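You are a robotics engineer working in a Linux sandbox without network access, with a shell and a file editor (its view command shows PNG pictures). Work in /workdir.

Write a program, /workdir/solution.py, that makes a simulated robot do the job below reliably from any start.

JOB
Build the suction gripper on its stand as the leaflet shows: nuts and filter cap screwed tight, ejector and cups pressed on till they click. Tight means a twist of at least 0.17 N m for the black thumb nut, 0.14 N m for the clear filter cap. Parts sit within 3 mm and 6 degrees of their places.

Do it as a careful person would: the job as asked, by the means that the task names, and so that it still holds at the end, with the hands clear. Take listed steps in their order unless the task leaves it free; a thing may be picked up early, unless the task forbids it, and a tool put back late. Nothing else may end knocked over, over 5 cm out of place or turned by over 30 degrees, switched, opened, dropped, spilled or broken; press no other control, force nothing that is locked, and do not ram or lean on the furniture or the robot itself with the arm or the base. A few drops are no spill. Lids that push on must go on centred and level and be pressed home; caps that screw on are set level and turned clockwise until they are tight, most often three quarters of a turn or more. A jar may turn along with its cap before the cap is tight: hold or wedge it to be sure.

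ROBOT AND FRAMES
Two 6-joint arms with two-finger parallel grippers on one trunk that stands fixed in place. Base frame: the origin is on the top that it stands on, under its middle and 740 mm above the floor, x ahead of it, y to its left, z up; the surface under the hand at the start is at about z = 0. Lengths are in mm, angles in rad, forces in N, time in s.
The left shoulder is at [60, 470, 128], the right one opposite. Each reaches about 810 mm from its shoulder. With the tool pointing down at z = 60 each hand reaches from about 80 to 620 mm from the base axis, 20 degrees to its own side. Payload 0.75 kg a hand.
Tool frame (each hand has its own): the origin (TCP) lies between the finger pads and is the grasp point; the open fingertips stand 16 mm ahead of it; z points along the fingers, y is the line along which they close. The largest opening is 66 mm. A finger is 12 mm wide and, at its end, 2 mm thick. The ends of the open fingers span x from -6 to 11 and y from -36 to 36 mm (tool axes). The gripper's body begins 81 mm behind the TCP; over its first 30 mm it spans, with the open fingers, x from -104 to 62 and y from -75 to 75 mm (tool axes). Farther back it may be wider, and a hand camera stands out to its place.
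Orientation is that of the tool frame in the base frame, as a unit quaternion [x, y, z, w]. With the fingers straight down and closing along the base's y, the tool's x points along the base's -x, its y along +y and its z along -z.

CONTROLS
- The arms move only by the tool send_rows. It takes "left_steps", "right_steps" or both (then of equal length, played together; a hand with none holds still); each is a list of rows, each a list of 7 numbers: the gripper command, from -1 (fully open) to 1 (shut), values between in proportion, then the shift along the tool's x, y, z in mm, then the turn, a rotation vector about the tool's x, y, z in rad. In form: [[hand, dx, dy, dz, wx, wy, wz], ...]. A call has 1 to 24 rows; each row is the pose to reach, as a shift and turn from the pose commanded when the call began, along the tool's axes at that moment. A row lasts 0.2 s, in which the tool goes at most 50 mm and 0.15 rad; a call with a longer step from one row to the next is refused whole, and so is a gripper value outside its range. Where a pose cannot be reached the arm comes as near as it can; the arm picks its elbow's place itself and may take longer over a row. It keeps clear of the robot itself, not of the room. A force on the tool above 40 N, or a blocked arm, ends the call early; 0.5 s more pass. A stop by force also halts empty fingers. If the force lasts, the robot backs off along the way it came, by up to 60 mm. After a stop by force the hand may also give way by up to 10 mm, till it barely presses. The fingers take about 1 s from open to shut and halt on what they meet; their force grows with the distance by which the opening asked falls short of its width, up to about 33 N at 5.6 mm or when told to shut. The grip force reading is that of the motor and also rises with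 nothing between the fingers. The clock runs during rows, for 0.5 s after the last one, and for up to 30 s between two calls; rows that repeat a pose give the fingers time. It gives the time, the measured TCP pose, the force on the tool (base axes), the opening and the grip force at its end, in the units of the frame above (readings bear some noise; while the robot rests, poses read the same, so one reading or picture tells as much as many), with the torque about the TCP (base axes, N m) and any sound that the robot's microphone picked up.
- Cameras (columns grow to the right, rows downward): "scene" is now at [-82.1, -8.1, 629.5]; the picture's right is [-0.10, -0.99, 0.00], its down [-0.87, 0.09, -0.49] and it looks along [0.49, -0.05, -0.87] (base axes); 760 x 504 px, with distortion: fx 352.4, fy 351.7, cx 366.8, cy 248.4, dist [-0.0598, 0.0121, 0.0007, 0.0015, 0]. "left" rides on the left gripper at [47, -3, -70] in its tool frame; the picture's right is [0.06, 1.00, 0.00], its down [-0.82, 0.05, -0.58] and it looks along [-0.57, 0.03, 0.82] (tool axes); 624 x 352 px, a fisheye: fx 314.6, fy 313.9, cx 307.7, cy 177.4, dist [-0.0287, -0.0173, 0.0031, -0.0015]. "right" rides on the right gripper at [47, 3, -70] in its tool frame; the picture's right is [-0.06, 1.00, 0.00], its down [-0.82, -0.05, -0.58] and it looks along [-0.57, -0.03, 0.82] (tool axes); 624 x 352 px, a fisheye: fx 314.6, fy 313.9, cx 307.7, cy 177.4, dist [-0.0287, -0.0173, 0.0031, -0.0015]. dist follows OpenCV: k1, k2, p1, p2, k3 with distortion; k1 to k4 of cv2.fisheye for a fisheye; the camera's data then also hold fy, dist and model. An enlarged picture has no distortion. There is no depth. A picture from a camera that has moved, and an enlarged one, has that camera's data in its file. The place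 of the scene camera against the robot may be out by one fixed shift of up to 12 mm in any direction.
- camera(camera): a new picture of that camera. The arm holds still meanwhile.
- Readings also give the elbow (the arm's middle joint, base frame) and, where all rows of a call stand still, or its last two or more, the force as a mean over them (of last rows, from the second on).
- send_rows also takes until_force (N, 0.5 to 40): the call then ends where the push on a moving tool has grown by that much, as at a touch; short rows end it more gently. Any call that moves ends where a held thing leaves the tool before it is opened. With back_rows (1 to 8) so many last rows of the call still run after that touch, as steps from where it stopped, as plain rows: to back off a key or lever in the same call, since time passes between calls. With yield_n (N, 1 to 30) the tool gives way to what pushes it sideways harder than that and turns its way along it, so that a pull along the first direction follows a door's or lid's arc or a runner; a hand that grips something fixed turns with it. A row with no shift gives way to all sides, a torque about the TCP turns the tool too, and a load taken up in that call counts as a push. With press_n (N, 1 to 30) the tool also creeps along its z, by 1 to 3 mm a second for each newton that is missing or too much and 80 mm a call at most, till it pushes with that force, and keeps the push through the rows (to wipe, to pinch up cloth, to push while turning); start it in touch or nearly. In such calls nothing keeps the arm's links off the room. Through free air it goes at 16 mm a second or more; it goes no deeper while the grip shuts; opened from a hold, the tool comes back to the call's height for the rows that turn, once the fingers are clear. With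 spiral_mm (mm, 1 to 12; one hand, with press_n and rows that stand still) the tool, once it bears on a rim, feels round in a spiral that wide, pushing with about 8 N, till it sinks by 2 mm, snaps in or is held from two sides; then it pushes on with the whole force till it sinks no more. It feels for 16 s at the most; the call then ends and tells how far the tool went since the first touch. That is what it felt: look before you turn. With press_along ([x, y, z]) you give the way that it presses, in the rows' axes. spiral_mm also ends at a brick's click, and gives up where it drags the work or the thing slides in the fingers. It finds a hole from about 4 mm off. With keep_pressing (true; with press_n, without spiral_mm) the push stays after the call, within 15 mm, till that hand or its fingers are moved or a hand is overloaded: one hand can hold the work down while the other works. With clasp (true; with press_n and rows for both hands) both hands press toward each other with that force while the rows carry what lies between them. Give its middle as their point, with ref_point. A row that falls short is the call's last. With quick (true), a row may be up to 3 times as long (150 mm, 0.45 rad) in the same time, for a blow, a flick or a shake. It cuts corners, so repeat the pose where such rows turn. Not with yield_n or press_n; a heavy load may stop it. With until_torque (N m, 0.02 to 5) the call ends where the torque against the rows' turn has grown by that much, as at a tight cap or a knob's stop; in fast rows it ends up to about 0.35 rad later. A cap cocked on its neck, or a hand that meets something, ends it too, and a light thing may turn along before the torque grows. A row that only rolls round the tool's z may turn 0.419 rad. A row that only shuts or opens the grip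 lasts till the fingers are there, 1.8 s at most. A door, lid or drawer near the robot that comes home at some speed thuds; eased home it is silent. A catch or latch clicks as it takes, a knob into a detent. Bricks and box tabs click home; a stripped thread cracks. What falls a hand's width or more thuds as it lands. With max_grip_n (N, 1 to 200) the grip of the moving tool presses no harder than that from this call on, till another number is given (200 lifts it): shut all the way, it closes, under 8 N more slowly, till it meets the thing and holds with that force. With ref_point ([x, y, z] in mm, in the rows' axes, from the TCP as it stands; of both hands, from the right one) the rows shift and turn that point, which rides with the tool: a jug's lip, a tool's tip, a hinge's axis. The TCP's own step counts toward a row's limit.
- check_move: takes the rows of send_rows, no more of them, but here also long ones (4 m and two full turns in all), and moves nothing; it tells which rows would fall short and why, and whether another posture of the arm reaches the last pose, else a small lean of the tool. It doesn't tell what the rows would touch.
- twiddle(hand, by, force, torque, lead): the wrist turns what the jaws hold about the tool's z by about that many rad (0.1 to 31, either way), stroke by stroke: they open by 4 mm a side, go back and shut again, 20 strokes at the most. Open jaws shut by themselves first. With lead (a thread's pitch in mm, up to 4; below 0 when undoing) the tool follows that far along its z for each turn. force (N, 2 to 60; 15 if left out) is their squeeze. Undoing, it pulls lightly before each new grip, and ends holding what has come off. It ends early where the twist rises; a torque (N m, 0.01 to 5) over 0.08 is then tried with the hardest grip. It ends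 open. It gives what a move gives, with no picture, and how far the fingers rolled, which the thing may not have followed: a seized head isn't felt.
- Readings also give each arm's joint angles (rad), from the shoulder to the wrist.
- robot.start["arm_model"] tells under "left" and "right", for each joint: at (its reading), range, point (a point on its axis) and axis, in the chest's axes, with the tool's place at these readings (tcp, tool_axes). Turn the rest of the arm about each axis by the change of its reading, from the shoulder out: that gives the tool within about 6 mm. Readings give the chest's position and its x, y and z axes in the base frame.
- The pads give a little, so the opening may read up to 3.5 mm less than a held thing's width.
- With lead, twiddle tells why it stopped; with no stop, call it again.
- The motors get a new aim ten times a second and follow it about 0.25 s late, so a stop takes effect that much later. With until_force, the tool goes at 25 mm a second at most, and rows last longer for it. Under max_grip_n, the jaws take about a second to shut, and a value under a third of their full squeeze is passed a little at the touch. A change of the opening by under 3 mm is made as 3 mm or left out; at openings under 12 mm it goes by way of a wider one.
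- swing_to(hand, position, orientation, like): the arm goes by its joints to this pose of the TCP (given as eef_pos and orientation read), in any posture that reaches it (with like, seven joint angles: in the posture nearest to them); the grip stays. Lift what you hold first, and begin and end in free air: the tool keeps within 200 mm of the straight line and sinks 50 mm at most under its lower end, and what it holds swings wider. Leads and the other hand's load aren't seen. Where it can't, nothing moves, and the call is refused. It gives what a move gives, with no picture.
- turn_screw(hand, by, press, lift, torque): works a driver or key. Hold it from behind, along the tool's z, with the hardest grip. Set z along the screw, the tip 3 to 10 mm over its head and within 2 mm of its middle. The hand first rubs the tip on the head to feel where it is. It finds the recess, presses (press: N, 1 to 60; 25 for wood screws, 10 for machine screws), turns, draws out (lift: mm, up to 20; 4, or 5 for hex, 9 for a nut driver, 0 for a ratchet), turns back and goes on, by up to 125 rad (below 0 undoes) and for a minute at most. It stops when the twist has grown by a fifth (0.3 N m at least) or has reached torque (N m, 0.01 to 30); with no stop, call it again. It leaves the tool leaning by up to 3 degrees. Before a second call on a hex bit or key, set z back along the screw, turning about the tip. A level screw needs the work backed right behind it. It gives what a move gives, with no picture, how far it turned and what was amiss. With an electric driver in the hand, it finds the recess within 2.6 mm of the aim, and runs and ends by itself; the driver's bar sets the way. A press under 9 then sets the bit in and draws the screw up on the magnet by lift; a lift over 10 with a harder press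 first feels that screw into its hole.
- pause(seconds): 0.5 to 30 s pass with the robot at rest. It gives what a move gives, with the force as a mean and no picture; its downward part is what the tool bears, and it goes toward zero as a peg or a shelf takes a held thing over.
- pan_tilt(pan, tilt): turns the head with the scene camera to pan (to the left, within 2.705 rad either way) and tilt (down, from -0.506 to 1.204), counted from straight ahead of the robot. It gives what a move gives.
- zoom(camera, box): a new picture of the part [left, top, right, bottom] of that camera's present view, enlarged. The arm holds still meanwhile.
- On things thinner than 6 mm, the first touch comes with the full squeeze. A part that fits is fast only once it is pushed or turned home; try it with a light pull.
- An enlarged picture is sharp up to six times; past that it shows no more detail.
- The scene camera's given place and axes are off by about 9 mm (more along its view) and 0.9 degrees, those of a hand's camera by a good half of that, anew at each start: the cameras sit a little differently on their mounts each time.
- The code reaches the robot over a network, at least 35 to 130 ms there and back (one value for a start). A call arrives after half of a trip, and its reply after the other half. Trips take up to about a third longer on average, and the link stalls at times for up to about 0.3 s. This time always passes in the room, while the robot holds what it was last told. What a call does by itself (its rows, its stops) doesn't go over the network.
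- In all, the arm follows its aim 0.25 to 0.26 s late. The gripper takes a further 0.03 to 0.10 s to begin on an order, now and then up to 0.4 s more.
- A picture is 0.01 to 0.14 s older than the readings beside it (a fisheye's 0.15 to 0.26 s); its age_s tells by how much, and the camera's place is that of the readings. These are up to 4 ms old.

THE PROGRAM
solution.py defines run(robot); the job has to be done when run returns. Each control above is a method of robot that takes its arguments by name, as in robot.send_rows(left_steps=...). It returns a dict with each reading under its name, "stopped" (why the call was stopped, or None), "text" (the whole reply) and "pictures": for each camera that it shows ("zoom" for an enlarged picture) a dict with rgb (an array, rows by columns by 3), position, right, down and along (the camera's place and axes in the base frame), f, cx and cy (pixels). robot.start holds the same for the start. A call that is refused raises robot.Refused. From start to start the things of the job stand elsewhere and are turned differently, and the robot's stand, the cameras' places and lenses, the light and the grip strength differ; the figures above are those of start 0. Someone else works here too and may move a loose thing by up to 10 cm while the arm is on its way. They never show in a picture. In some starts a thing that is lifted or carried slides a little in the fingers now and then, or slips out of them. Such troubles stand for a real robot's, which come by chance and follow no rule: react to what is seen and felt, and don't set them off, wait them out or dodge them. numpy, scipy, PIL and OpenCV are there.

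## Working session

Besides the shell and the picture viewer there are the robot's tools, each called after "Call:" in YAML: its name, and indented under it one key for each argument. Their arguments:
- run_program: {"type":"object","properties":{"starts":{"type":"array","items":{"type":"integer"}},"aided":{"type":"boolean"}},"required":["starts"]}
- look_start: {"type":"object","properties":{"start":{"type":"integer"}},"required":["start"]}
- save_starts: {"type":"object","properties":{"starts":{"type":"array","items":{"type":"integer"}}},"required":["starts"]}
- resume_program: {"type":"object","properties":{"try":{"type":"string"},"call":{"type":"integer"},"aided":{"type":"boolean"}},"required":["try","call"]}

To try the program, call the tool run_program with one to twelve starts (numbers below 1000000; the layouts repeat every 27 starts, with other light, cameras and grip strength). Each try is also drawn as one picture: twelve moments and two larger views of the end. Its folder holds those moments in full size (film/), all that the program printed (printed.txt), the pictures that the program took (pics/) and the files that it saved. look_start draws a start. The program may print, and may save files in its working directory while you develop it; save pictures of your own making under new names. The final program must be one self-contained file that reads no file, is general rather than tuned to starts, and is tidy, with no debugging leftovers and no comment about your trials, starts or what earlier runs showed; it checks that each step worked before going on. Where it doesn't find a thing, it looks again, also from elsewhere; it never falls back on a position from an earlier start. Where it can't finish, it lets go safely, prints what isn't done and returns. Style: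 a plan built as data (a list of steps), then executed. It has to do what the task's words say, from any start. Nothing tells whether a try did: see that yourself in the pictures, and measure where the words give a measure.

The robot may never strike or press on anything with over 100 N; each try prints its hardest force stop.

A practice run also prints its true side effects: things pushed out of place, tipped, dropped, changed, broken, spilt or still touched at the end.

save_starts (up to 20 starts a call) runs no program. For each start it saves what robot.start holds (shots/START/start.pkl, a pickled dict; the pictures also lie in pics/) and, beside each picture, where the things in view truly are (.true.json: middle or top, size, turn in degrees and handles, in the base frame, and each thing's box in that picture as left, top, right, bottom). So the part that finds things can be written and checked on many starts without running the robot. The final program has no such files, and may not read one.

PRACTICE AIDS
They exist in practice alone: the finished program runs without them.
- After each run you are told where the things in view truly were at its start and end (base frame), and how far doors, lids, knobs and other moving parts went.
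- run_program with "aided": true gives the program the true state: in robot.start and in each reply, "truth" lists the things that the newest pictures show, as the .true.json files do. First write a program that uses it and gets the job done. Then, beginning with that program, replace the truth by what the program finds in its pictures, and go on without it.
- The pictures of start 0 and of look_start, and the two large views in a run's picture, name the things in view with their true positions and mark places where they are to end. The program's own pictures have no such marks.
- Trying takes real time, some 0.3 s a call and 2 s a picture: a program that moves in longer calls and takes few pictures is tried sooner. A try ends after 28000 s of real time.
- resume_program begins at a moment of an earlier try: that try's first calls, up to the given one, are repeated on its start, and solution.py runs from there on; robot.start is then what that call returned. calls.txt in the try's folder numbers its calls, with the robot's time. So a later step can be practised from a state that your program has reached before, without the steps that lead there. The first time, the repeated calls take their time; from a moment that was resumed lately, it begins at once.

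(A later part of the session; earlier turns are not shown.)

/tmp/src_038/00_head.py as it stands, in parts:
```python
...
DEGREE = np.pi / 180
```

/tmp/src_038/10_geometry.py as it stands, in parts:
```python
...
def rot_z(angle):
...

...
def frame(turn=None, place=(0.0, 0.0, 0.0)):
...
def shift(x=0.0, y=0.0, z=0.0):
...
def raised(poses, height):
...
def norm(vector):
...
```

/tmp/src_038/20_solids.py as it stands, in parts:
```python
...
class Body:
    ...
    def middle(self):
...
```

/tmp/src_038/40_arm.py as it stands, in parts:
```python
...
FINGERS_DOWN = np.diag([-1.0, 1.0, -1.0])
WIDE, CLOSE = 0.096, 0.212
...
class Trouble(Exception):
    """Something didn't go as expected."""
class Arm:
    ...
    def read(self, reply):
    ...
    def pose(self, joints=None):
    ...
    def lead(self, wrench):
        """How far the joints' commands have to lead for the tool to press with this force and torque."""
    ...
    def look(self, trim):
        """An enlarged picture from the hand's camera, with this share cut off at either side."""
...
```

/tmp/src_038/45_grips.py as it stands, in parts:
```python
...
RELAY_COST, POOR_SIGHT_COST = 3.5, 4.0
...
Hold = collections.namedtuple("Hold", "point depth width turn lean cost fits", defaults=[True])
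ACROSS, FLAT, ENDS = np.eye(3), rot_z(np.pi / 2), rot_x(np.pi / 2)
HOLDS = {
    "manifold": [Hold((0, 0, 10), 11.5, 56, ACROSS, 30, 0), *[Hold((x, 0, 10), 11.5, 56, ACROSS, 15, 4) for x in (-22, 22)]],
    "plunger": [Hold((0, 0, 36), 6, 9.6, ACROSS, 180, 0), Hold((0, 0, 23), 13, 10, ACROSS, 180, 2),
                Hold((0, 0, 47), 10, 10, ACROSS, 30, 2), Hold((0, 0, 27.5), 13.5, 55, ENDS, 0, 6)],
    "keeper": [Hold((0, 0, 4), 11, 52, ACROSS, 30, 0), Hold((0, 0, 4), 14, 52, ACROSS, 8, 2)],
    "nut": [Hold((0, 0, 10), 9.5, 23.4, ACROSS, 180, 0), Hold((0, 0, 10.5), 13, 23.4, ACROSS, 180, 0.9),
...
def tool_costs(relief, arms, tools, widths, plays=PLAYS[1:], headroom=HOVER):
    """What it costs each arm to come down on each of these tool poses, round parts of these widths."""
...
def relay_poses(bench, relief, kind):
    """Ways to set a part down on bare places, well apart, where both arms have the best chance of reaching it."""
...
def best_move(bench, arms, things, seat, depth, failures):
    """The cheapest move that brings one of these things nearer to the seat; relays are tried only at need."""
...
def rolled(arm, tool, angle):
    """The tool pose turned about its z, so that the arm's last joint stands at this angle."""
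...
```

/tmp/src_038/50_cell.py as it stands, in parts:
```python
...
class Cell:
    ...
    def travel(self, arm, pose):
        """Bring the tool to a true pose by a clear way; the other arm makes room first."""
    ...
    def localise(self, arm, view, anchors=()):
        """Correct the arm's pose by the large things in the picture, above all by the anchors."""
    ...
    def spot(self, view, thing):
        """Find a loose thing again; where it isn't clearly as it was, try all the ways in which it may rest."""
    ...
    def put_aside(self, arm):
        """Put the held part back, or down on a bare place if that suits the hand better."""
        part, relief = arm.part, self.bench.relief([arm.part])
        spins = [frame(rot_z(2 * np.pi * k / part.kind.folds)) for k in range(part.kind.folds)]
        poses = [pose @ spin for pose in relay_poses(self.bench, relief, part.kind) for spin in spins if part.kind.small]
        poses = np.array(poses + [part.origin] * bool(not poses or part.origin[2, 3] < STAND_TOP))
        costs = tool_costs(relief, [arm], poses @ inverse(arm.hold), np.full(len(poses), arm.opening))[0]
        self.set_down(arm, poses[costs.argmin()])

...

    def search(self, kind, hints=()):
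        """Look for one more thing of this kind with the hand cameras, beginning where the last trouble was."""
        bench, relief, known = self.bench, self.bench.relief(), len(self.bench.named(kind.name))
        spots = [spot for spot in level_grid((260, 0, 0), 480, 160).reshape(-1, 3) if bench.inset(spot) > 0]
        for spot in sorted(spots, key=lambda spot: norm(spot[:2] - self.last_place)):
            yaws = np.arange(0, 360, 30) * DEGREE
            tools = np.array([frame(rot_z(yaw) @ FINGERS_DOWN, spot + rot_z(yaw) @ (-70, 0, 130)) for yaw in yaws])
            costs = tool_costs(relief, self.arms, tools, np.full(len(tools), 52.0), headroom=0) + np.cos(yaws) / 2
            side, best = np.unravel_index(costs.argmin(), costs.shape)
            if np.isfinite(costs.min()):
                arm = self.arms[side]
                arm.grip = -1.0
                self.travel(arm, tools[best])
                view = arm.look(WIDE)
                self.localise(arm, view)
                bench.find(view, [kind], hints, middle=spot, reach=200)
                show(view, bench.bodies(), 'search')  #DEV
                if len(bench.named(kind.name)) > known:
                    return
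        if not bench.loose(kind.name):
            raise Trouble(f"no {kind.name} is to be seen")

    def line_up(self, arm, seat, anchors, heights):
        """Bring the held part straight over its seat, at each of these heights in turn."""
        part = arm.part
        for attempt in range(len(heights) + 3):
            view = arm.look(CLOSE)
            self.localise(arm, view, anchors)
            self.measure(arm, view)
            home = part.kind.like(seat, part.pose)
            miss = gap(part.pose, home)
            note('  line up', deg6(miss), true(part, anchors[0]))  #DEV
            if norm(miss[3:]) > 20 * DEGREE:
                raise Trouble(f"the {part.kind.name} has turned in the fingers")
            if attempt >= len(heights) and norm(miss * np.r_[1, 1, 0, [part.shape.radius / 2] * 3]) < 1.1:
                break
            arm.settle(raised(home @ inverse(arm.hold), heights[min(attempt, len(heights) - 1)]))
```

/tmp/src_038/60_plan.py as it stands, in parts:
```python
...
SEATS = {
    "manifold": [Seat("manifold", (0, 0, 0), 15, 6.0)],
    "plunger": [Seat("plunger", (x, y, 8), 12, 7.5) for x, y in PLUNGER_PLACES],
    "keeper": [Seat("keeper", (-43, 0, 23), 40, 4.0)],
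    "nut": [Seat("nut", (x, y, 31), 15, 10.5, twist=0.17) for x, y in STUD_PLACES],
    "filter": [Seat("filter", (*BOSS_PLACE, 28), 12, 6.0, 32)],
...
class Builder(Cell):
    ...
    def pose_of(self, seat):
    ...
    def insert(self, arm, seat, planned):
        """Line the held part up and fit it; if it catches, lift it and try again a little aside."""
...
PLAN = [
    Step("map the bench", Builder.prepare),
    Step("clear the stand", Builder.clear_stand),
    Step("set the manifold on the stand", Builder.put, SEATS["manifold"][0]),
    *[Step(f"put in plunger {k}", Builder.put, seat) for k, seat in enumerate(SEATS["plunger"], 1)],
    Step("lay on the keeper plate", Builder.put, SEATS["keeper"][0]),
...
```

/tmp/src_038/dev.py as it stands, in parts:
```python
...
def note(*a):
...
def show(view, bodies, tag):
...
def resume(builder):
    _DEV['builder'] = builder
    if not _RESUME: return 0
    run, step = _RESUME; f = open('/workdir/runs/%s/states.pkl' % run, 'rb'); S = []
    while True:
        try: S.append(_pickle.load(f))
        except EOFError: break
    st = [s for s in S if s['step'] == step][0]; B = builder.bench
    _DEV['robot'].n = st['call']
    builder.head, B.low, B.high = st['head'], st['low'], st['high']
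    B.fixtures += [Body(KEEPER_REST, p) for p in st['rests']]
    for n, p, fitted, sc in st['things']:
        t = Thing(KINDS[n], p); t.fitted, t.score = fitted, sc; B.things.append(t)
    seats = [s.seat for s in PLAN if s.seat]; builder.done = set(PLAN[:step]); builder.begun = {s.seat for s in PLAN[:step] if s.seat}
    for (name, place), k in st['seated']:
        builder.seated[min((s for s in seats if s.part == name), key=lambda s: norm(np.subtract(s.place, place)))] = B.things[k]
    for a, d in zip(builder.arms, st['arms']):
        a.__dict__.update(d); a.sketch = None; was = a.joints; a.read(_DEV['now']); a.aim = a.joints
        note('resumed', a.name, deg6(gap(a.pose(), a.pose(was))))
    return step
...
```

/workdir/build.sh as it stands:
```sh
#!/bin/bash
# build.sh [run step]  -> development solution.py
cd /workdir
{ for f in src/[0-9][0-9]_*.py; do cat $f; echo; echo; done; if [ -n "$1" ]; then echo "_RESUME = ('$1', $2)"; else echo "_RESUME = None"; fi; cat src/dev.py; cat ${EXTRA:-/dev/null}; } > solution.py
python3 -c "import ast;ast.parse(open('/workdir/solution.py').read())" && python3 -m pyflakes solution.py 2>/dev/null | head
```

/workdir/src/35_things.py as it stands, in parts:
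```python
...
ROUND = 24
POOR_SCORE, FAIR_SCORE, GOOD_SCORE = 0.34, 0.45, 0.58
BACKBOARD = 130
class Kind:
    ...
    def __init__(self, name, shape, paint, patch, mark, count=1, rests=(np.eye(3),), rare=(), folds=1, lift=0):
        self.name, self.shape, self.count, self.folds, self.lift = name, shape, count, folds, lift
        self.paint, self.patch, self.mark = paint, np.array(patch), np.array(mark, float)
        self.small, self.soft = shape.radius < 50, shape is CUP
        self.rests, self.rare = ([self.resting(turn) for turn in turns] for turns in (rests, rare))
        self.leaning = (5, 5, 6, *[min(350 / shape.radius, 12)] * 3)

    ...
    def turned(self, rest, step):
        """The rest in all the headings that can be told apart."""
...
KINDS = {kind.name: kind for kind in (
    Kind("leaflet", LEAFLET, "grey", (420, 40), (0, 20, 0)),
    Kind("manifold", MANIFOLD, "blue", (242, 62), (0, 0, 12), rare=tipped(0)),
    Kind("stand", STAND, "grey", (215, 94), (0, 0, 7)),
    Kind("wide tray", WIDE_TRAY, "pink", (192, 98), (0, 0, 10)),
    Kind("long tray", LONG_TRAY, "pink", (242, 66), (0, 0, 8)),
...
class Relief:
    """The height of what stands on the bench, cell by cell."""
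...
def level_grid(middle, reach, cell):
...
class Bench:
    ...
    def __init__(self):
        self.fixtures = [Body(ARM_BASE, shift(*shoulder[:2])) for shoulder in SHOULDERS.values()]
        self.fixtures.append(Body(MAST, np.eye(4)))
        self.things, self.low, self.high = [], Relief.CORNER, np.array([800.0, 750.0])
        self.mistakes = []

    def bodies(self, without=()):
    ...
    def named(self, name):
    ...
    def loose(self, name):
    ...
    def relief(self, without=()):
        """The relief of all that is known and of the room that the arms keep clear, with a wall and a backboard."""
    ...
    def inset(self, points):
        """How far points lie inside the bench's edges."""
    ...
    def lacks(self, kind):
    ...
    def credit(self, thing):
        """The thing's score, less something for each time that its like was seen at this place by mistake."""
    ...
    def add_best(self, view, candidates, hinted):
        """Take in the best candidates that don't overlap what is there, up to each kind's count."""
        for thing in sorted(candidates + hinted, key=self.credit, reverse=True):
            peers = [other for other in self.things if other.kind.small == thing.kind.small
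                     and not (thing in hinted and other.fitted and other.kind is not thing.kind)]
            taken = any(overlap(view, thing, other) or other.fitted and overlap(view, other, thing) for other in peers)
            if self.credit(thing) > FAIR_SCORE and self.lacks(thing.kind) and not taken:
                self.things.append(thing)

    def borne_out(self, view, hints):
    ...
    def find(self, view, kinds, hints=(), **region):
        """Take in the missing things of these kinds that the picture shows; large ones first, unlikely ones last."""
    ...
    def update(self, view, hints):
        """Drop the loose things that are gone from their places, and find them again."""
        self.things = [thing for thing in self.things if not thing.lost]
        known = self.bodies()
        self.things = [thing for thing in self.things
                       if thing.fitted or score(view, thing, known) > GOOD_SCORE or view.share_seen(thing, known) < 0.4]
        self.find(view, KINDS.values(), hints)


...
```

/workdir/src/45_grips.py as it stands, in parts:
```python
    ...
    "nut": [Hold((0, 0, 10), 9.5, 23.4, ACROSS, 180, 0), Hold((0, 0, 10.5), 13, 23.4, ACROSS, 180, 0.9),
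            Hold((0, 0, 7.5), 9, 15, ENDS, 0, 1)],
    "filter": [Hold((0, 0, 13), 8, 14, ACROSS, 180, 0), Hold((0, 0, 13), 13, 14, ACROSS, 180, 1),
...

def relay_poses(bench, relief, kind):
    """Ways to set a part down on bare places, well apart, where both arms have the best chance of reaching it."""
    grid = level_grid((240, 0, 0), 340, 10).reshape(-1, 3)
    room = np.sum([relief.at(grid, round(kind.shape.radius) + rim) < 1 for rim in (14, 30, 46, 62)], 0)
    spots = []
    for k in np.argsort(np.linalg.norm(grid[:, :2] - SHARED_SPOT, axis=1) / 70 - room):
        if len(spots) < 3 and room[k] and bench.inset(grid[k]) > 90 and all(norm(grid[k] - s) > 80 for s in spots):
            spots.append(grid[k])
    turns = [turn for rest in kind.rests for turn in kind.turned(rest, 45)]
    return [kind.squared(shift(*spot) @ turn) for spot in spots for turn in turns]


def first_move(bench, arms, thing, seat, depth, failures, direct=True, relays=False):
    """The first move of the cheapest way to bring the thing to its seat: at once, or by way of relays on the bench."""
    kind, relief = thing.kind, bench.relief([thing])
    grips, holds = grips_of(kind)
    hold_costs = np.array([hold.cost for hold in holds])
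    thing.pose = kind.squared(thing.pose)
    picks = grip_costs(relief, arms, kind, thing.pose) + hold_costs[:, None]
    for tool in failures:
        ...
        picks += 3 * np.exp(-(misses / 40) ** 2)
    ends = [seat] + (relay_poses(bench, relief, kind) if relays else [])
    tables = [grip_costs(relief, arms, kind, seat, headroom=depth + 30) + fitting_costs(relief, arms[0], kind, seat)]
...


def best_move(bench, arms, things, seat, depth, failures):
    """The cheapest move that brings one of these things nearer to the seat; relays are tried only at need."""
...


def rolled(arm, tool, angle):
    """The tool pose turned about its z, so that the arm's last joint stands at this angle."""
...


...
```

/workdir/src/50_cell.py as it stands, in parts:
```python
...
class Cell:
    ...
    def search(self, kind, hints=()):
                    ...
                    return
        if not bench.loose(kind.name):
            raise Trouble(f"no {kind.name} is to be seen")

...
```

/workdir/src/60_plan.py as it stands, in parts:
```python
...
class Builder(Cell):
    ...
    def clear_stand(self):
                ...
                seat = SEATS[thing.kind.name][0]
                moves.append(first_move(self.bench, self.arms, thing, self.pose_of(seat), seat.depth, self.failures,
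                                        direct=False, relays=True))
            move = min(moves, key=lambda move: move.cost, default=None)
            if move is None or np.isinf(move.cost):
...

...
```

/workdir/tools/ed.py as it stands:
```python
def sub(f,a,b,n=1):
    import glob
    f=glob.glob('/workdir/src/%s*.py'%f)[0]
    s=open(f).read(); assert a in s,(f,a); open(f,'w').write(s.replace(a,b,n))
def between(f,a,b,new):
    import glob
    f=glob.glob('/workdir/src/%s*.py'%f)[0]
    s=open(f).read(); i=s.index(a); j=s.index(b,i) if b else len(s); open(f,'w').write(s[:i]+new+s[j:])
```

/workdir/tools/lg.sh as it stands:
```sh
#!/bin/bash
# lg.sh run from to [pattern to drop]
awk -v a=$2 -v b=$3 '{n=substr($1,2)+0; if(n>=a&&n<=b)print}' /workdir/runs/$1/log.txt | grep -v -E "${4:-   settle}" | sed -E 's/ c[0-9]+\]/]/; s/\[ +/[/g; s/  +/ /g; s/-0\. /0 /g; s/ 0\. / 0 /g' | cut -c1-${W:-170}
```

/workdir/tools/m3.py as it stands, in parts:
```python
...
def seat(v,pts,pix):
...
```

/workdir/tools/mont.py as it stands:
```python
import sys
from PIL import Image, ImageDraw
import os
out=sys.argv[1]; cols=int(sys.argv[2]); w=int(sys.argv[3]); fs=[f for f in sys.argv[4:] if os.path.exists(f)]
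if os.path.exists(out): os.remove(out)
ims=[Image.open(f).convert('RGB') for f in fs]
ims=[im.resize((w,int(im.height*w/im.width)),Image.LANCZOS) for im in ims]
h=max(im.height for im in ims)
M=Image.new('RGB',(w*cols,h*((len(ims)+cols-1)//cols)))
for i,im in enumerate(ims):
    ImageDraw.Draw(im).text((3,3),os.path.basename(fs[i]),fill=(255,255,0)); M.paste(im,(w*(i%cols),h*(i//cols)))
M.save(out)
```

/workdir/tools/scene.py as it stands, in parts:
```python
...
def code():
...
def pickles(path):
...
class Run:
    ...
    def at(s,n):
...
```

View /tmp/a.png

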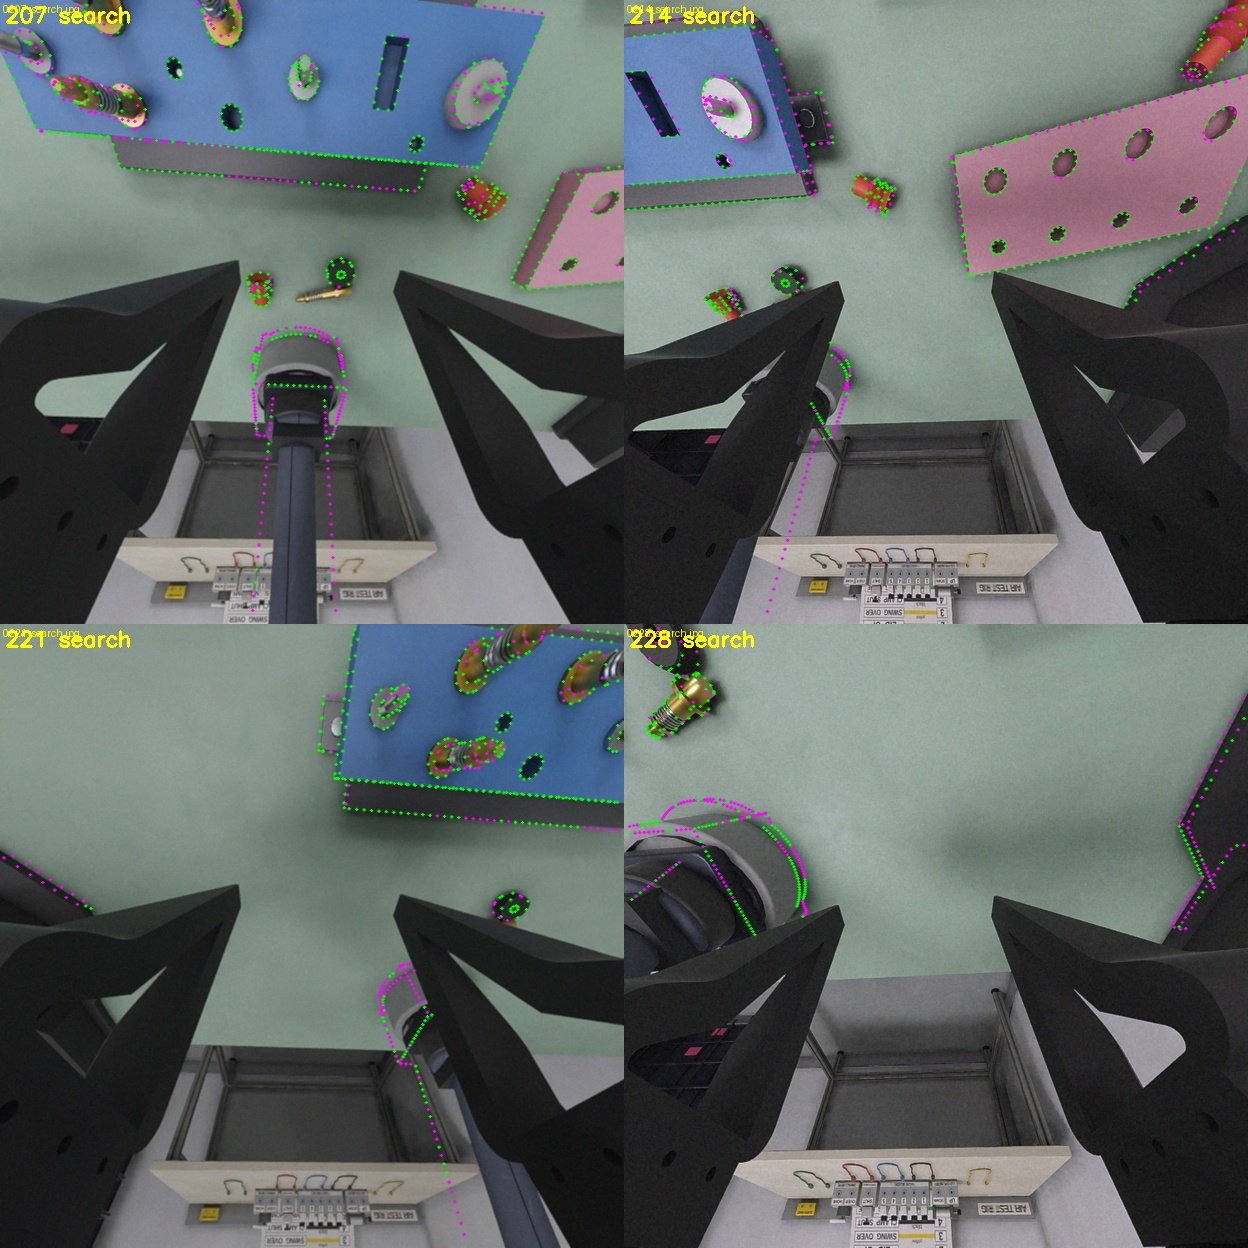

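```bash
cd /workdir; python3 - <<'E'
exec(open('tools/ed.py').read())
sub('35','''        self.leaning = (5, 5, 6,''','''        self.lying = [rest for rest in self.rare if folds == ROUND and abs(rest[2, 2]) < 0.15]
        self.leaning = (5, 5, 6,''')
sub('35','''        self.mistakes = []
''','''        self.mistakes, self.leads = [], []
''')
sub('35','''        """Take in the best candidates that don't overlap what is there, up to each kind's count."""''',
'''        """Take in the best candidates that overlap nothing, up to each kind's count; faint ones are kept as leads."""''')
sub('35','''            if self.credit(thing) > FAIR_SCORE and self.lacks(thing.kind) and not taken:
                self.things.append(thing)
''','''            if self.credit(thing) > FAINT_SCORE and self.lacks(thing.kind) and not taken:
                (self.things if self.credit(thing) > FAIR_SCORE else self.leads).append(thing)
''')
sub('35','POOR_SCORE, FAIR_SCORE, GOOD_SCORE = 0.34, 0.45, 0.58','FAINT_SCORE, POOR_SCORE, FAIR_SCORE, GOOD_SCORE = 0.25, 0.34, 0.45, 0.58')
sub('35','''        self.things = [thing for thing in self.things if not thing.lost]
''','''        self.things, self.leads = [thing for thing in self.things if not thing.lost], []
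''')
sub('45','def relay_poses(bench, relief, kind):','def relay_poses(bench, relief, kind, rests):')
sub('45','turns = [turn for rest in kind.rests for turn in kind.turned(rest, 45)]','turns = [turn for rest in rests for turn in kind.turned(rest, 45)]')
sub('45','''def first_move(bench, arms, thing, seat, depth, failures, direct=True, relays=False):
    """The first move of the cheapest way to bring the thing to its seat: at once, or by way of relays on the bench."""''',
'''def first_move(bench, arms, thing, seat, depth, failures, rests, direct=True):
    """The first move of the cheapest way to bring the thing to its seat: at once, or by way of these rests."""''')
sub('45','(relay_poses(bench, relief, kind) if relays else [])','(relay_poses(bench, relief, kind, rests) if rests else [])')
between('45','def best_move(','def rolled(','''def best_move(bench, arms, things, seat, depth, failures, direct=True):
    """The cheapest move that brings one of these things nearer to the seat; relays are tried only at need."""
    kind = things[0].kind
    for rests, enough in (([], RELAY_COST + 2), (kind.rests, 3 * RELAY_COST), (kind.rests + kind.lying, np.inf)):
        moves = [first_move(bench, arms, thing, seat, depth, failures, rests, direct) for thing in things]
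        move = min(moves, key=lambda move: move.cost)
        if move.cost < enough:
            break
    return move


''')
sub('50','''        poses = [pose @ spin for pose in relay_poses(self.bench, relief, part.kind) for spin in spins if part.kind.small]
''','''        rests = part.kind.rests + part.kind.lying if part.kind.small else []
        poses = [pose @ spin for pose in relay_poses(self.bench, relief, part.kind, rests) for spin in spins]
''')
sub('60','''                moves.append(first_move(self.bench, self.arms, thing, self.pose_of(seat), seat.depth, self.failures,
                                        direct=False, relays=True))
''','''                moves.append(best_move(self.bench, self.arms, [thing], self.pose_of(seat), seat.depth, self.failures,
                                       direct=False))
''')
between('50','    def search(self','    def line_up(','''    def hover(self, spot):
        """Bring an open hand's camera over this spot. Returns its arm, or None if neither arm gets there."""
        ways = np.array(list(itertools.product(np.arange(0, 360, 30) * DEGREE, (110, 150))))
        tools = np.array([shift(*spot[:2], z) @ frame(rot_z(yaw) @ FINGERS_DOWN) @ shift(20) for yaw, z in ways])
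        costs = tool_costs(self.bench.relief(), self.arms, tools, np.full(len(tools), 52.0), headroom=0)
        side, best = np.unravel_index((costs + np.cos(ways[:, 0]) / 2 + ways[:, 1] / 40).argmin(), costs.shape)
        if np.isinf(costs.min()):
            return None
        self.arms[side].grip = -1.0
        self.travel(self.arms[side], tools[best])
        return self.arms[side]

    def search(self, kind, hints=()):
        """Look for one more thing of this kind with the hand cameras: at each lead, else near the last trouble."""
        bench, known, visited = self.bench, len(self.bench.named(kind.name)), []
        grid = [spot for spot in level_grid((260, 0, 0), 480, 160).reshape(-1, 3) if bench.inset(spot) > 0]
        grid.sort(key=lambda spot: norm(spot[:2] - self.last_place))
        while len(bench.named(kind.name)) == known:
            leads = [lead.middle for lead in sorted(bench.leads, key=bench.credit, reverse=True) if lead.kind is kind]
            spots = [spot for spot in leads + grid if all(norm((spot - other)[:2]) > 50 for other in visited)]
            if not spots:
                break
            visited.append(spots[0])
            note('  search', spots[0].round(), len(leads))  #DEV
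            if arm := self.hover(spots[0]):
                self.localise(arm, wide := arm.look(WIDE))
                for view in (arm.look(CLOSE), wide):
                    bench.find(view, [kind], hints, middle=spots[0], reach=160)
                    show(view, bench.bodies(), 'search%d' % view.f)  #DEV
        if not bench.loose(kind.name) and bench.lacks(kind):
            raise Trouble(f"no {kind.name} is to be seen")

''')
E
sed -n '/def put_aside/,/def withdraw/p' src/50_cell.py; ./build.sh
```

```text
    def put_aside(self, arm):
        """Put the held part back, or down on a bare place if that suits the hand better."""
        part, relief = arm.part, self.bench.relief([arm.part])
        spins = [frame(rot_z(2 * np.pi * k / part.kind.folds)) for k in range(part.kind.folds)]
        rests = part.kind.rests + part.kind.lying if part.kind.small else []
        poses = [pose @ spin for pose in relay_poses(self.bench, relief, part.kind, rests) for spin in spins]
        poses = np.array(poses + [part.origin] * bool(not poses or part.origin[2, 3] < STAND_TOP))
        costs = tool_costs(relief, [arm], poses @ inverse(arm.hold), np.full(len(poses), arm.opening))[0]
        self.set_down(arm, poses[costs.argmin()])

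    def withdraw(self, arm):
```

```bash
cd /workdir; python3 - <<'E'
exec(open('tools/ed.py').read())
sub('50','part.kind.rests + part.kind.lying if part.kind.small else []','part.kind.rests if part.kind.small else []')
sub('50','if not bench.loose(kind.name) and bench.lacks(kind):','if not bench.loose(kind.name):')
E
cat > /tmp/mc.py <<'E'
import sys,re,time,collections; sys.path.insert(0,'/workdir/tools')
from scene import *
m=code(); rng=np.random.default_rng(int(sys.argv[1])); out=[]
STEP={'plunger':5,'nut':9,'filter':12,'cap':13,'ejector':15,'cup':18}
for run in sys.argv[2:]:
    R=Run(m,run); S=pickles(f'/workdir/runs/{run}/states.pkl')
    for name,step in STEP.items():
        st=[s for s in S if s['step']==step]
        if not st: continue
        n=max(k for k in R.looks if k<=st[0]['call']); b,arm,view=R.at(n); B=b.bench; arm.part=None
        for a in b.arms: a.fix=np.eye(4)
        kind=m.KINDS[name]; seat=m.PLAN[step].seat; b.seated={m.SEATS['manifold'][0]:B.named('manifold')[0]}
        home=b.pose_of(seat); L=[t for t in B.loose(name) if m.norm(t.middle[:2]-B.named('manifold')[0].middle[:2])>60 or t.middle[2]<45]
        if not L: continue
        t=L[-1]; origin=t.middle; rel=B.relief([t]); bare=m.Relief(B.bodies([t]))
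        for k in range(4):
            for _ in range(200):
                s=rng.uniform(0,1); p=origin[:2]*(1-s)+home[:2,3]*s+rng.normal(size=2)*55
                rests=kind.lying or [r for r in kind.rests if abs(r[2,2])<0.2]
                if name in('nut','cup','filter','cap') and rng.uniform()<0.4: rests=[r for r in kind.rests+kind.rare if abs(r[2,2])>0.99]
                t.pose=m.shift(*p)@m.frame(m.rot_z(rng.uniform(0,6.3)))@rests[rng.integers(len(rests))]
                h=bare.at(t.skin)
                if np.ptp(h)<1 and h.max()<60 and B.inset(t.middle)>15: t.pose=m.raised(t.pose,float(h.max())); break
            else: continue
            t0=time.time(); mv=m.best_move(B,b.arms,[t],home,seat.depth,[])
            print(run,name,t.middle.round(),'tilt',round(np.degrees(np.arccos(t.pose[2,2]))),'cost %.1f'%mv.cost,'final' if mv.final else 'relay%d'%np.degrees(np.arccos(mv.destination[2,2].clip(-1,1))),'%.1fs'%(time.time()-t0),flush=True)
            out.append((run,n,name,step,t.pose,mv.cost))
pickle.dump(out,open('/tmp/mc%s.pkl'%sys.argv[1],'wb'))
E
(timeout 560 python3 /tmp/mc.py 1 038_start54 038_start58 038_start59 038_start60 038_start62 > /tmp/mc1.txt 2>&1 &) ; timeout 560 python3 /tmp/mc.py 2 038_start64 038_start65 038_start82 038_start84 038_start88 038_start94 > /tmp/mc2.txt 2>&1; sleep 10; cat /tmp/mc[12].txt | wc -l; cat /tmp/mc[12].txt | grep -E "inf|Error"; cat /tmp/mc[12].txt | awk '{print $NF}' | sort -n | tail -3
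```

```text
264
038_start54 nut [407.  74.   7.] tilt 180 cost inf final 2.2s
038_start54 nut [171.  74.   7.] tilt 180 cost inf final 2.1s
038_start58 nut [183. 120.  66.] tilt 180 cost inf final 2.1s
038_start58 nut [290. 120.   7.] tilt 180 cost inf final 1.8s
038_start59 nut [292. -18.  66.] tilt 180 cost inf final 2.2s
038_start59 nut [ 236. -123.    7.] tilt 180 cost inf final 2.1s
038_start60 nut [231. 133.   7.] tilt 180 cost inf final 2.0s
038_start60 nut [347. 155.   7.] tilt 180 cost inf final 2.1s
038_start62 cup [  52. -383.   18.] tilt 88 cost inf final 2.5s
038_start65 nut [ 395. -340.   21.] tilt 180 cost inf final 2.0s
038_start82 nut [359.  59.   7.] tilt 180 cost inf final 2.0s
038_start82 nut [184. 118.   7.] tilt 180 cost inf final 1.8s
038_start82 filter [ 321. -151.    7.] tilt 90 cost inf final 1.1s
038_start94 plunger [ 186. -404.    7.] tilt 96 cost inf final 1.3s
2.9s
3.1s
3.2s
```

```bash
cd /workdir; cat /tmp/mc[12].txt | grep "nut.*tilt 180"; python3 - <<'E'
import re,collections,numpy as np
D=collections.defaultdict(list)
for l in open('/tmp/mc1.txt').read().split('\n')+open('/tmp/mc2.txt').read().split('\n'):
    x=re.match(r'\S+ (\w+) .*tilt (\d+) cost (\S+)',l)
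    if x: D[x[1],x[2]].append(float(x[3]))
for k,v in sorted(D.items()): print(k,len(v),np.round(sorted(v)))
E
grep -h "plan.* nut" runs/03[58]*/log.txt | cut -c1-150 | awk '{$1="";$2="";$3="";print}' | grep -v "final" | head -30
```

```text
038_start54 nut [407.  74.   7.] tilt 180 cost inf final 2.2s
038_start54 nut [171.  74.   7.] tilt 180 cost inf final 2.1s
038_start58 nut [183. 120.  66.] tilt 180 cost inf final 2.1s
038_start58 nut [290. 120.   7.] tilt 180 cost inf final 1.8s
038_start59 nut [292. -18.  66.] tilt 180 cost inf final 2.2s
038_start59 nut [ 236. -123.    7.] tilt 180 cost inf final 2.1s
038_start60 nut [231. 133.   7.] tilt 180 cost inf final 2.0s
038_start60 nut [347. 155.   7.] tilt 180 cost inf final 2.1s
038_start65 nut [ 395. -340.   21.] tilt 180 cost inf final 2.0s
038_start82 nut [359.  59.   7.] tilt 180 cost inf final 2.0s
038_start82 nut [184. 118.   7.] tilt 180 cost inf final 1.8s
('cap', '0') 14 [0. 0. 0. 0. 0. 0. 0. 0. 0. 0. 0. 0. 0. 0.]
('cap', '180') 8 [ 9.  9.  9.  9. 10. 10. 10. 10.]
('cap', '92') 22 [3. 3. 3. 3. 3. 3. 3. 3. 3. 4. 4. 4. 4. 4. 6. 6. 7. 7. 7. 8. 8. 9.]
('cup', '0') 11 [0. 0. 0. 0. 0. 1. 1. 1. 1. 1. 1.]
('cup', '180') 8 [10. 10. 10. 11. 11. 14. 14. 14.]
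('cup', '88') 25 [ 3.  3.  3.  4.  4.  4.  4.  4.  4.  4.  5.  6.  6.  6.  7.  7.  7.  8.
  9.  9.  9.  9.  9. 16. inf]
('ejector', '90') 44 [ 4.  5.  5.  5.  6.  7.  7.  7.  7.  7.  7.  7.  7.  7.  7.  7.  7.  7.
  8.  8.  9.  9.  9.  9.  9.  9.  9.  9. 10. 11. 11. 11. 12. 12. 12. 12.
 12. 12. 12. 12. 12. 13. 14. 14.]
('filter', '0') 19 [1. 1. 1. 1. 1. 1. 1. 1. 1. 1. 1. 1. 1. 1. 1. 1. 1. 1. 2.]
('filter', '90') 25 [ 4.  4.  4.  4.  4.  4.  4.  4.  4.  5.  5.  6.  9.  9.  9.  9.  9.  9.
 10. 10. 12. 12. 14. 15. inf]
('nut', '0') 5 [0. 0. 0. 1. 1.]
('nut', '180') 11 [inf inf inf inf inf inf inf inf inf inf inf]
('nut', '90') 28 [ 3.  3.  3.  3.  4.  4.  5.  6.  6.  6.  6.  7.  7.  7.  8.  8.  8.  8.
  8.  8.  8.  8.  9.  9. 10. 10. 12. 17.]
('plunger', '96') 44 [ 5.  5.  5.  5.  6.  6.  6.  6.  6.  6.  6.  6.  6.  6.  6.  6.  6.  6.
  6.  7.  7.  7.  7.  7.  8.  8. 11. 11. 11. 11. 11. 11. 11. 11. 11. 12.
 12. 12. 12. 14. 14. 15. 19. inf]
   plan right nut 4.30 [317. 8. 18.] [150. -40. 0.] w 23.40 tilts [0, 0]
   plan left nut 4.30 [264. -38. 18.] [170. -80. 0.] w 23.40 tilts [0, 0]
   plan right nut 4.63 [ 355. -100. 9.] [170. 90. 0.] w 23.40 tilts [7, 8]
   plan right nut 5.13 [307. -6. 18.] [120. -50. 0.] w 23.40 tilts [8, 8]
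   plan left nut 4.30 [174. -19. 7.] [130. -30. 0.] w 23.40 tilts [0, 0]
   plan left nut 4.30 [265. -38. 18.] [170. 90. 0.] w 23.40 tilts [0, 0]
   plan right nut 4.63 [ 355. -100. 9.] [170. -90. 0.] w 23.40 tilts [0, 0]
   plan right nut 5.13 [307. -6. 18.] [120. -50. 0.] w 23.40 tilts [8, 8]
   plan left nut 4.30 [318. 8. 18.] [150. -40. 0.] w 23.40 tilts [0, 0]
   plan left nut 4.30 [174. -19. 7.] [130. -30. 0.] w 23.40 tilts [0, 0]
   plan left nut 7.38 [359. 110. 12.] [165. 65. 12.] w 23.40 tilts [0, 0]
   plan left nut 7.03 [392. 68. 12.] [165. 75. 12.] w 23.40 tilts [0, 0]
```

```bash
cd /workdir; python3 - <<'E'
exec(open('tools/ed.py').read())
sub('45','''            Hold((0, 0, 7.5), 9, 15, ENDS, 0, 1)],''','''            Hold((0, 0, 7), 13, 23.4, ACROSS, 180, 1.5), Hold((0, 0, 7.5), 9, 15, ENDS, 0, 1)],''')
E
cat > /tmp/mc2.py <<'E'
import sys,re,time,collections; sys.path.insert(0,'/workdir/tools')
from scene import *
m=code(); rng=np.random.default_rng(0)
STEP={'plunger':5,'nut':9,'filter':12,'cap':13,'ejector':15,'cup':18}
run='038_start58'
R=Run(m,run); S=pickles(f'/workdir/runs/{run}/states.pkl')
for name,step in STEP.items():
    st=[s for s in S if s['step']==step]
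    n=max(k for k in R.looks if k<=st[0]['call']); b,arm,view=R.at(n); B=b.bench; arm.part=None
    for a in b.arms: a.fix=np.eye(4)
    kind=m.KINDS[name]; seat=m.PLAN[step].seat; b.seated={m.SEATS['manifold'][0]:B.named('manifold')[0]}
    home=b.pose_of(seat); t=B.loose(name)[-1]
    spot=m.relay_poses(B,B.relief([t]),kind,kind.rests[:1])[0][:3,3]*[1,1,0]
    for rest in kind.rests+kind.rare:
        res=[]
        for yaw in (10,100,200,290):
            t.pose=m.shift(*spot)@m.frame(m.rot_z(yaw/57.3))@rest
            mv=m.best_move(B,b.arms,[t],home,seat.depth,[])
            res.append('%.1f %s h%d'%(mv.cost,'final' if mv.final else 'relay%d'%np.degrees(np.arccos(mv.destination[2,2].clip(-1,1))),m.HOLDS[name].index(mv.hold)))
        print(name,spot.round(),'tilt',round(np.degrees(np.arccos(rest[2,2]))),res,flush=True)
E
python3 /tmp/mc2.py
```

```text
plunger [ -10. -150.    0.] tilt 0 ['0.6 final h0', '0.6 final h0', '0.6 final h0', '0.6 final h0']
plunger [ -10. -150.    0.] tilt 30 ['1.1 final h0', '0.6 final h0', '1.1 final h0', '0.6 final h0']
plunger [ -10. -150.    0.] tilt 55 ['5.3 final h0', '1.0 final h0', '4.3 final h0', '1.0 final h0']
plunger [ -10. -150.    0.] tilt 78 ['4.4 final h0', '2.4 final h0', '12.0 relay96 h1', '1.9 final h0']
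plunger [ -10. -150.    0.] tilt 96 ['12.0 relay96 h1', '6.1 final h1', '12.0 relay96 h1', '6.0 final h1']
nut [  -0. -140.    0.] tilt 0 ['0.5 final h0', '0.5 final h0', '0.5 final h0', '0.5 final h0']
nut [  -0. -140.    0.] tilt 90 ['6.8 relay90 h0', '3.8 final h0', '6.8 relay90 h0', '2.8 final h0']
nut [  -0. -140.    0.] tilt 180 ['10.6 relay90 h2', '10.6 relay90 h2', '10.6 relay90 h2', '10.6 relay90 h2']
nut [  -0. -140.    0.] tilt 45 ['4.9 final h0', '0.8 final h0', '2.7 final h0', '0.8 final h0']
filter [  30. -140.    0.] tilt 0 ['0.7 final h0', '0.7 final h0', '0.7 final h0', '0.7 final h0']
filter [  30. -140.    0.] tilt 90 ['8.9 relay90 h1', '5.0 final h1', '9.0 relay90 h1', '4.0 final h1']
cap [  20. -150.    0.] tilt 0 ['0.5 final h0', '0.5 final h0', '0.5 final h0', '0.5 final h0']
cap [  20. -150.    0.] tilt 92 ['6.8 final h1', '3.8 final h0', '6.9 relay92 h0', '2.9 final h0']
cap [  20. -150.    0.] tilt 180 ['9.0 relay92 h0', '9.0 relay92 h0', '9.0 relay92 h0', '9.0 relay92 h0']
ejector [ -18. -160.    0.] tilt 90 ['7.1 relay0 h1', '11.5 relay90 h1', '7.1 relay0 h1', '11.5 relay90 h1']
ejector [ -18. -160.    0.] tilt 90 ['6.3 final h1', '10.8 relay90 h1', '6.3 final h1', '10.7 relay90 h1']
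ejector [ -18. -160.    0.] tilt 0 ['0.4 final h0', '1.4 final h0', '0.4 final h0', '0.4 final h0']
ejector [ -18. -160.    0.] tilt 90 ['15.6 relay90 h3', '5.3 final h2', '15.6 relay90 h3', '5.0 final h2']
ejector [ -18. -160.    0.] tilt 90 ['15.6 relay90 h3', '6.9 relay0 h2', '15.6 relay90 h3', '6.9 relay0 h2']
cup [ 30. 140.   0.] tilt 0 ['0.5 final h0', '0.5 final h0', '0.5 final h0', '0.5 final h0']
cup [ 30. 140.   0.] tilt 88 ['6.6 relay88 h0', '4.5 final h1', '3.3 final h0', '4.3 final h1']
cup [ 30. 140.   0.] tilt 180 ['10.4 relay88 h1', '10.4 relay88 h1', '10.4 relay88 h1', '10.4 relay88 h1']
cup [ 30. 140.   0.] tilt 60 ['4.0 final h0', '1.7 final h0', '1.5 final h0', '1.2 final h0']
cup [ 30. 140.   0.] tilt 120 ['7.9 relay88 h1', '6.7 relay88 h0', '6.7 relay88 h0', '6.7 relay88 h0']
```

```bash
cd /workdir; python3 - <<'E'
s=open('build.sh').read()
s=s.replace('''echo "_RESUME = ('$1', $2)"''','''echo "_RESUME = ('$1', $2, ${3:-0})"''')
open('build.sh','w').write(s)
s=open('src/dev.py').read()
s=s.replace("run, step = _RESUME;","run, step, call = _RESUME;").replace("if s['step'] == step][0]","if s['step'] == step and s['call'] >= call][0]")
open('src/dev.py','w').write(s)
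E
./build.sh 038_start90 6 204; sed -n '200,206p' runs/038_start90/calls.txt | cut -c1-150
```

```text
200 319.5 s zoom
201 319.6 s zoom
202 319.8 s zoom
203 319.9 s zoom
204 320.0 s zoom
205 329.5 s send_rows
206 331.3 s send_rows
```

Call:
resume_program:
  try: "038_start90"
  call: 204
  aided: true

```text
start 90: the program ran to its end; ended at 669 s after 167 calls; force stops 0; side effects: none; picture: runs/039_start90/film.png
truly, at the start (base frame, mm): blue manifold middle [124.0, 278.0, 23.0], turned 171.0 degrees; keeper plate middle [324.0, 278.0, 16.0], turned -88.0 degrees; white filter middle [350.0, -95.0, 11.0], turned -20.0 degrees; brass plunger middle [165.0, 161.0, 28.0], turned 124.0 degrees; brass plunger middle [80.0, -268.0, 28.0], turned 102.0 degrees; brass plunger middle [489.0, -204.0, 28.0], turned 31.0 degrees; brass plunger middle [444.0, -206.0, 28.0], turned -112.0 degrees; black thumb nut middle [175.0, -19.0, 8.0], turned -64.0 degrees; black thumb nut middle [351.0, -417.0, 8.0], turned 167.0 degrees; clear filter cap middle [324.0, -22.0, 18.0], turned -137.0 degrees; vacuum ejector middle [517.0, -313.0, 9.0], turned -44.0 degrees; red suction cup middle [108.0, 42.0, 10.0], turned -177.0 degrees; red suction cup middle [262.0, -336.0, 10.0], turned 148.0 degrees; red suction cup middle [319.0, -185.0, 24.0], turned 103.0 degrees; red suction cup middle [200.0, -117.0, 10.0], turned 62.0 degrees; leaflet middle [514.0, 93.0, 133.0], turned -85.0 degrees
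truly, at the end (base frame, mm): blue manifold middle [245.0, 29.0, 51.0], turned -90.0 degrees; keeper plate middle [324.0, 278.0, 16.0], turned -88.0 degrees; white filter middle [350.0, -95.0, 11.0], turned -20.0 degrees; brass plunger middle [262.0, 97.0, 64.0], turned -27.0 degrees; brass plunger middle [106.0, -18.0, 7.0], turned -154.0 degrees; brass plunger middle [230.0, 97.0, 64.0], turned -89.0 degrees; brass plunger middle [262.0, 47.0, 64.0], turned -67.0 degrees; black thumb nut middle [132.0, -31.0, 8.0], turned -65.0 degrees; black thumb nut middle [351.0, -417.0, 8.0], turned 167.0 degrees; clear filter cap middle [324.0, -22.0, 18.0], turned -137.0 degrees; vacuum ejector middle [517.0, -313.0, 9.0], turned -44.0 degrees; red suction cup middle [108.0, 42.0, 10.0], turned -177.0 degrees; red suction cup middle [262.0, -336.0, 10.0], turned 148.0 degrees; red suction cup middle [319.0, -185.0, 24.0], turned 103.0 degrees; red suction cup middle [199.0, -126.0, 10.0], turned -18.0 degrees; fittings holder middle [330.0, -260.0, 7.0], turned -90.0 degrees
put in plunger 4: there is no way to get hold of the plunger
put in plunger 4: there is no way to get hold of the plunger
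put in plunger 4: there is no way to get hold of the plunger
put in plunger 4: there is no way to get hold of the plunger
put in plunger 4: there is no way to get hold of the plunger
put in plunger 4: there is no way to get hold of the plunger
put in plunger 4: there is no way to get hold of the plunger
put in plunger 4: there is no way to get hold of the plunger
Not done: put in plunger 4; lay on the keeper plate; set on nut 1; set on nut 2; screw nut 1 tight; screw nut 2 tight; put on the filter; set on the filter cap; screw the filter cap tight; press in the ejector; press on cup 1; press on cup 2; press on cup 3; press on cup 4; take the hands clear
```

```bash
cd /workdir; tools/lg.sh 039_start90 0 260 "lower|settle|TEXT" | cut -c1-200 | head -30; ls runs/039_start90/dbg | head; python3 tools/mont.py /tmp/a.png 2 624 $(ls runs/039_start90/dbg/*search* | head -4)
```

```text
[204 0s] resumed left [-0.7 -1.7 -4.3 0 0.7 -0.1]
[204 0s] resumed right [0.1 0 -0.7 0 0. 0 ]
[204 0s] STEP 6 put in plunger 4
[204 0s] search [100. 0 0.] 0
[206 327s] move left cost 1.76 [120. 0 110.] [6.9 0.9 -1.9 0.2 -1.1 -0.1]
[207 327s] localise 0.81 msw [-0.3 0 1.7 0.2 0.2 0 ]
[208 327s] search [260. 0 0.] 3
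[209 334s] move left cost 0.55 [280. 0 110.] [3.5 1.7 -2.3 0.4 -0.3 0.2]
[210 334s] localise 0.88 mswlk [-0.5 -1. 1.1 -0.2 0 0.1]
[211 334s] search [100. -160. 0.] 7
[213 347s] move left cost 1.77 [380. 430. 250.] [-0.8 2.9 0.2 -0.2 -0.1 0.1]
[215 354s] move right cost 1.65 [120. -160. 110.] [0. -1. -0.4 0 -0.1 -0.1]
[216 354s] localise 0.80 msw [0.6 0.9 -0.7 -0.3 0.4 -0.2]
[217 354s] plan left plunger inf [104. -17. 7.] final w 9.60 tilts [85, 180]
[217 354s] TROUBLE there is no way to get hold of the plunger 
[220 367s] move right cost 1.65 [380. -400. 250.] [-0.7 0.5 0.3 0.3 -0.1 0 ]
[229 367s] survey [('leaflet', 0.92, [515.0, 93.0, 132.0]), ('wide tray', 1.01, [188.0, -287.0, 9.0]), ('long tray', 1.01, [329.0, -260.0, 7.0]), ('keeper', 0.8, [323.0, 
[229 367s] STEP 6 put in plunger 4
[229 367s] search [645. -432. 27.] 9
[230 378s] move right cost 1.44 [625. -432. 110.] [-0.9 1.6 -18.9 -0.1 2.3 0 ]
[231 378s] localise 0.00 [0. 0 0. 0 0 -0.]
[232 378s] search [642. -499. 27.] 22
[232 378s] search [104. -18. 8.] 22
[233 389s] move right cost 121.26 [380. -400. 250.] [-1.6 1.1 3.3 0.2 -0.7 0.1]
[235 396s] move left cost 1.53 [124. -18. 110.] [4. 0.6 -2.9 0.1 -0.7 0.2]
[236 396s] localise 0.82 msw [-0.4 -0.1 1.4 0.1 0.2 -0.1]
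[237 396s] plan left plunger inf [104. -19. 7.] final w 9.60 tilts [86, 180]
[237 396s] TROUBLE there is no way to get hold of the plunger 
[240 409s] move left cost 1.53 [380. 430. 250.] [-1.8 3. 0.8 -0.2 -0.1 0.3]
[249 409s] survey [('leaflet', 0.92, [515.0, 93.0, 132.0]), ('wide tray', 1.01, [188.0, -287.0, 9.0]), ('long tray', 1.01, [329.0, -260.0, 7.0]), ('keeper', 0.8, [323.0, 
0208_search229.jpg
0208_search403.jpg
0211_search229.jpg
0211_search403.jpg
0217_search229.jpg
0217_search403.jpg
0229_survey.jpg
0232_search229.jpg
0232_search403.jpg
0237_search229.jpg
```

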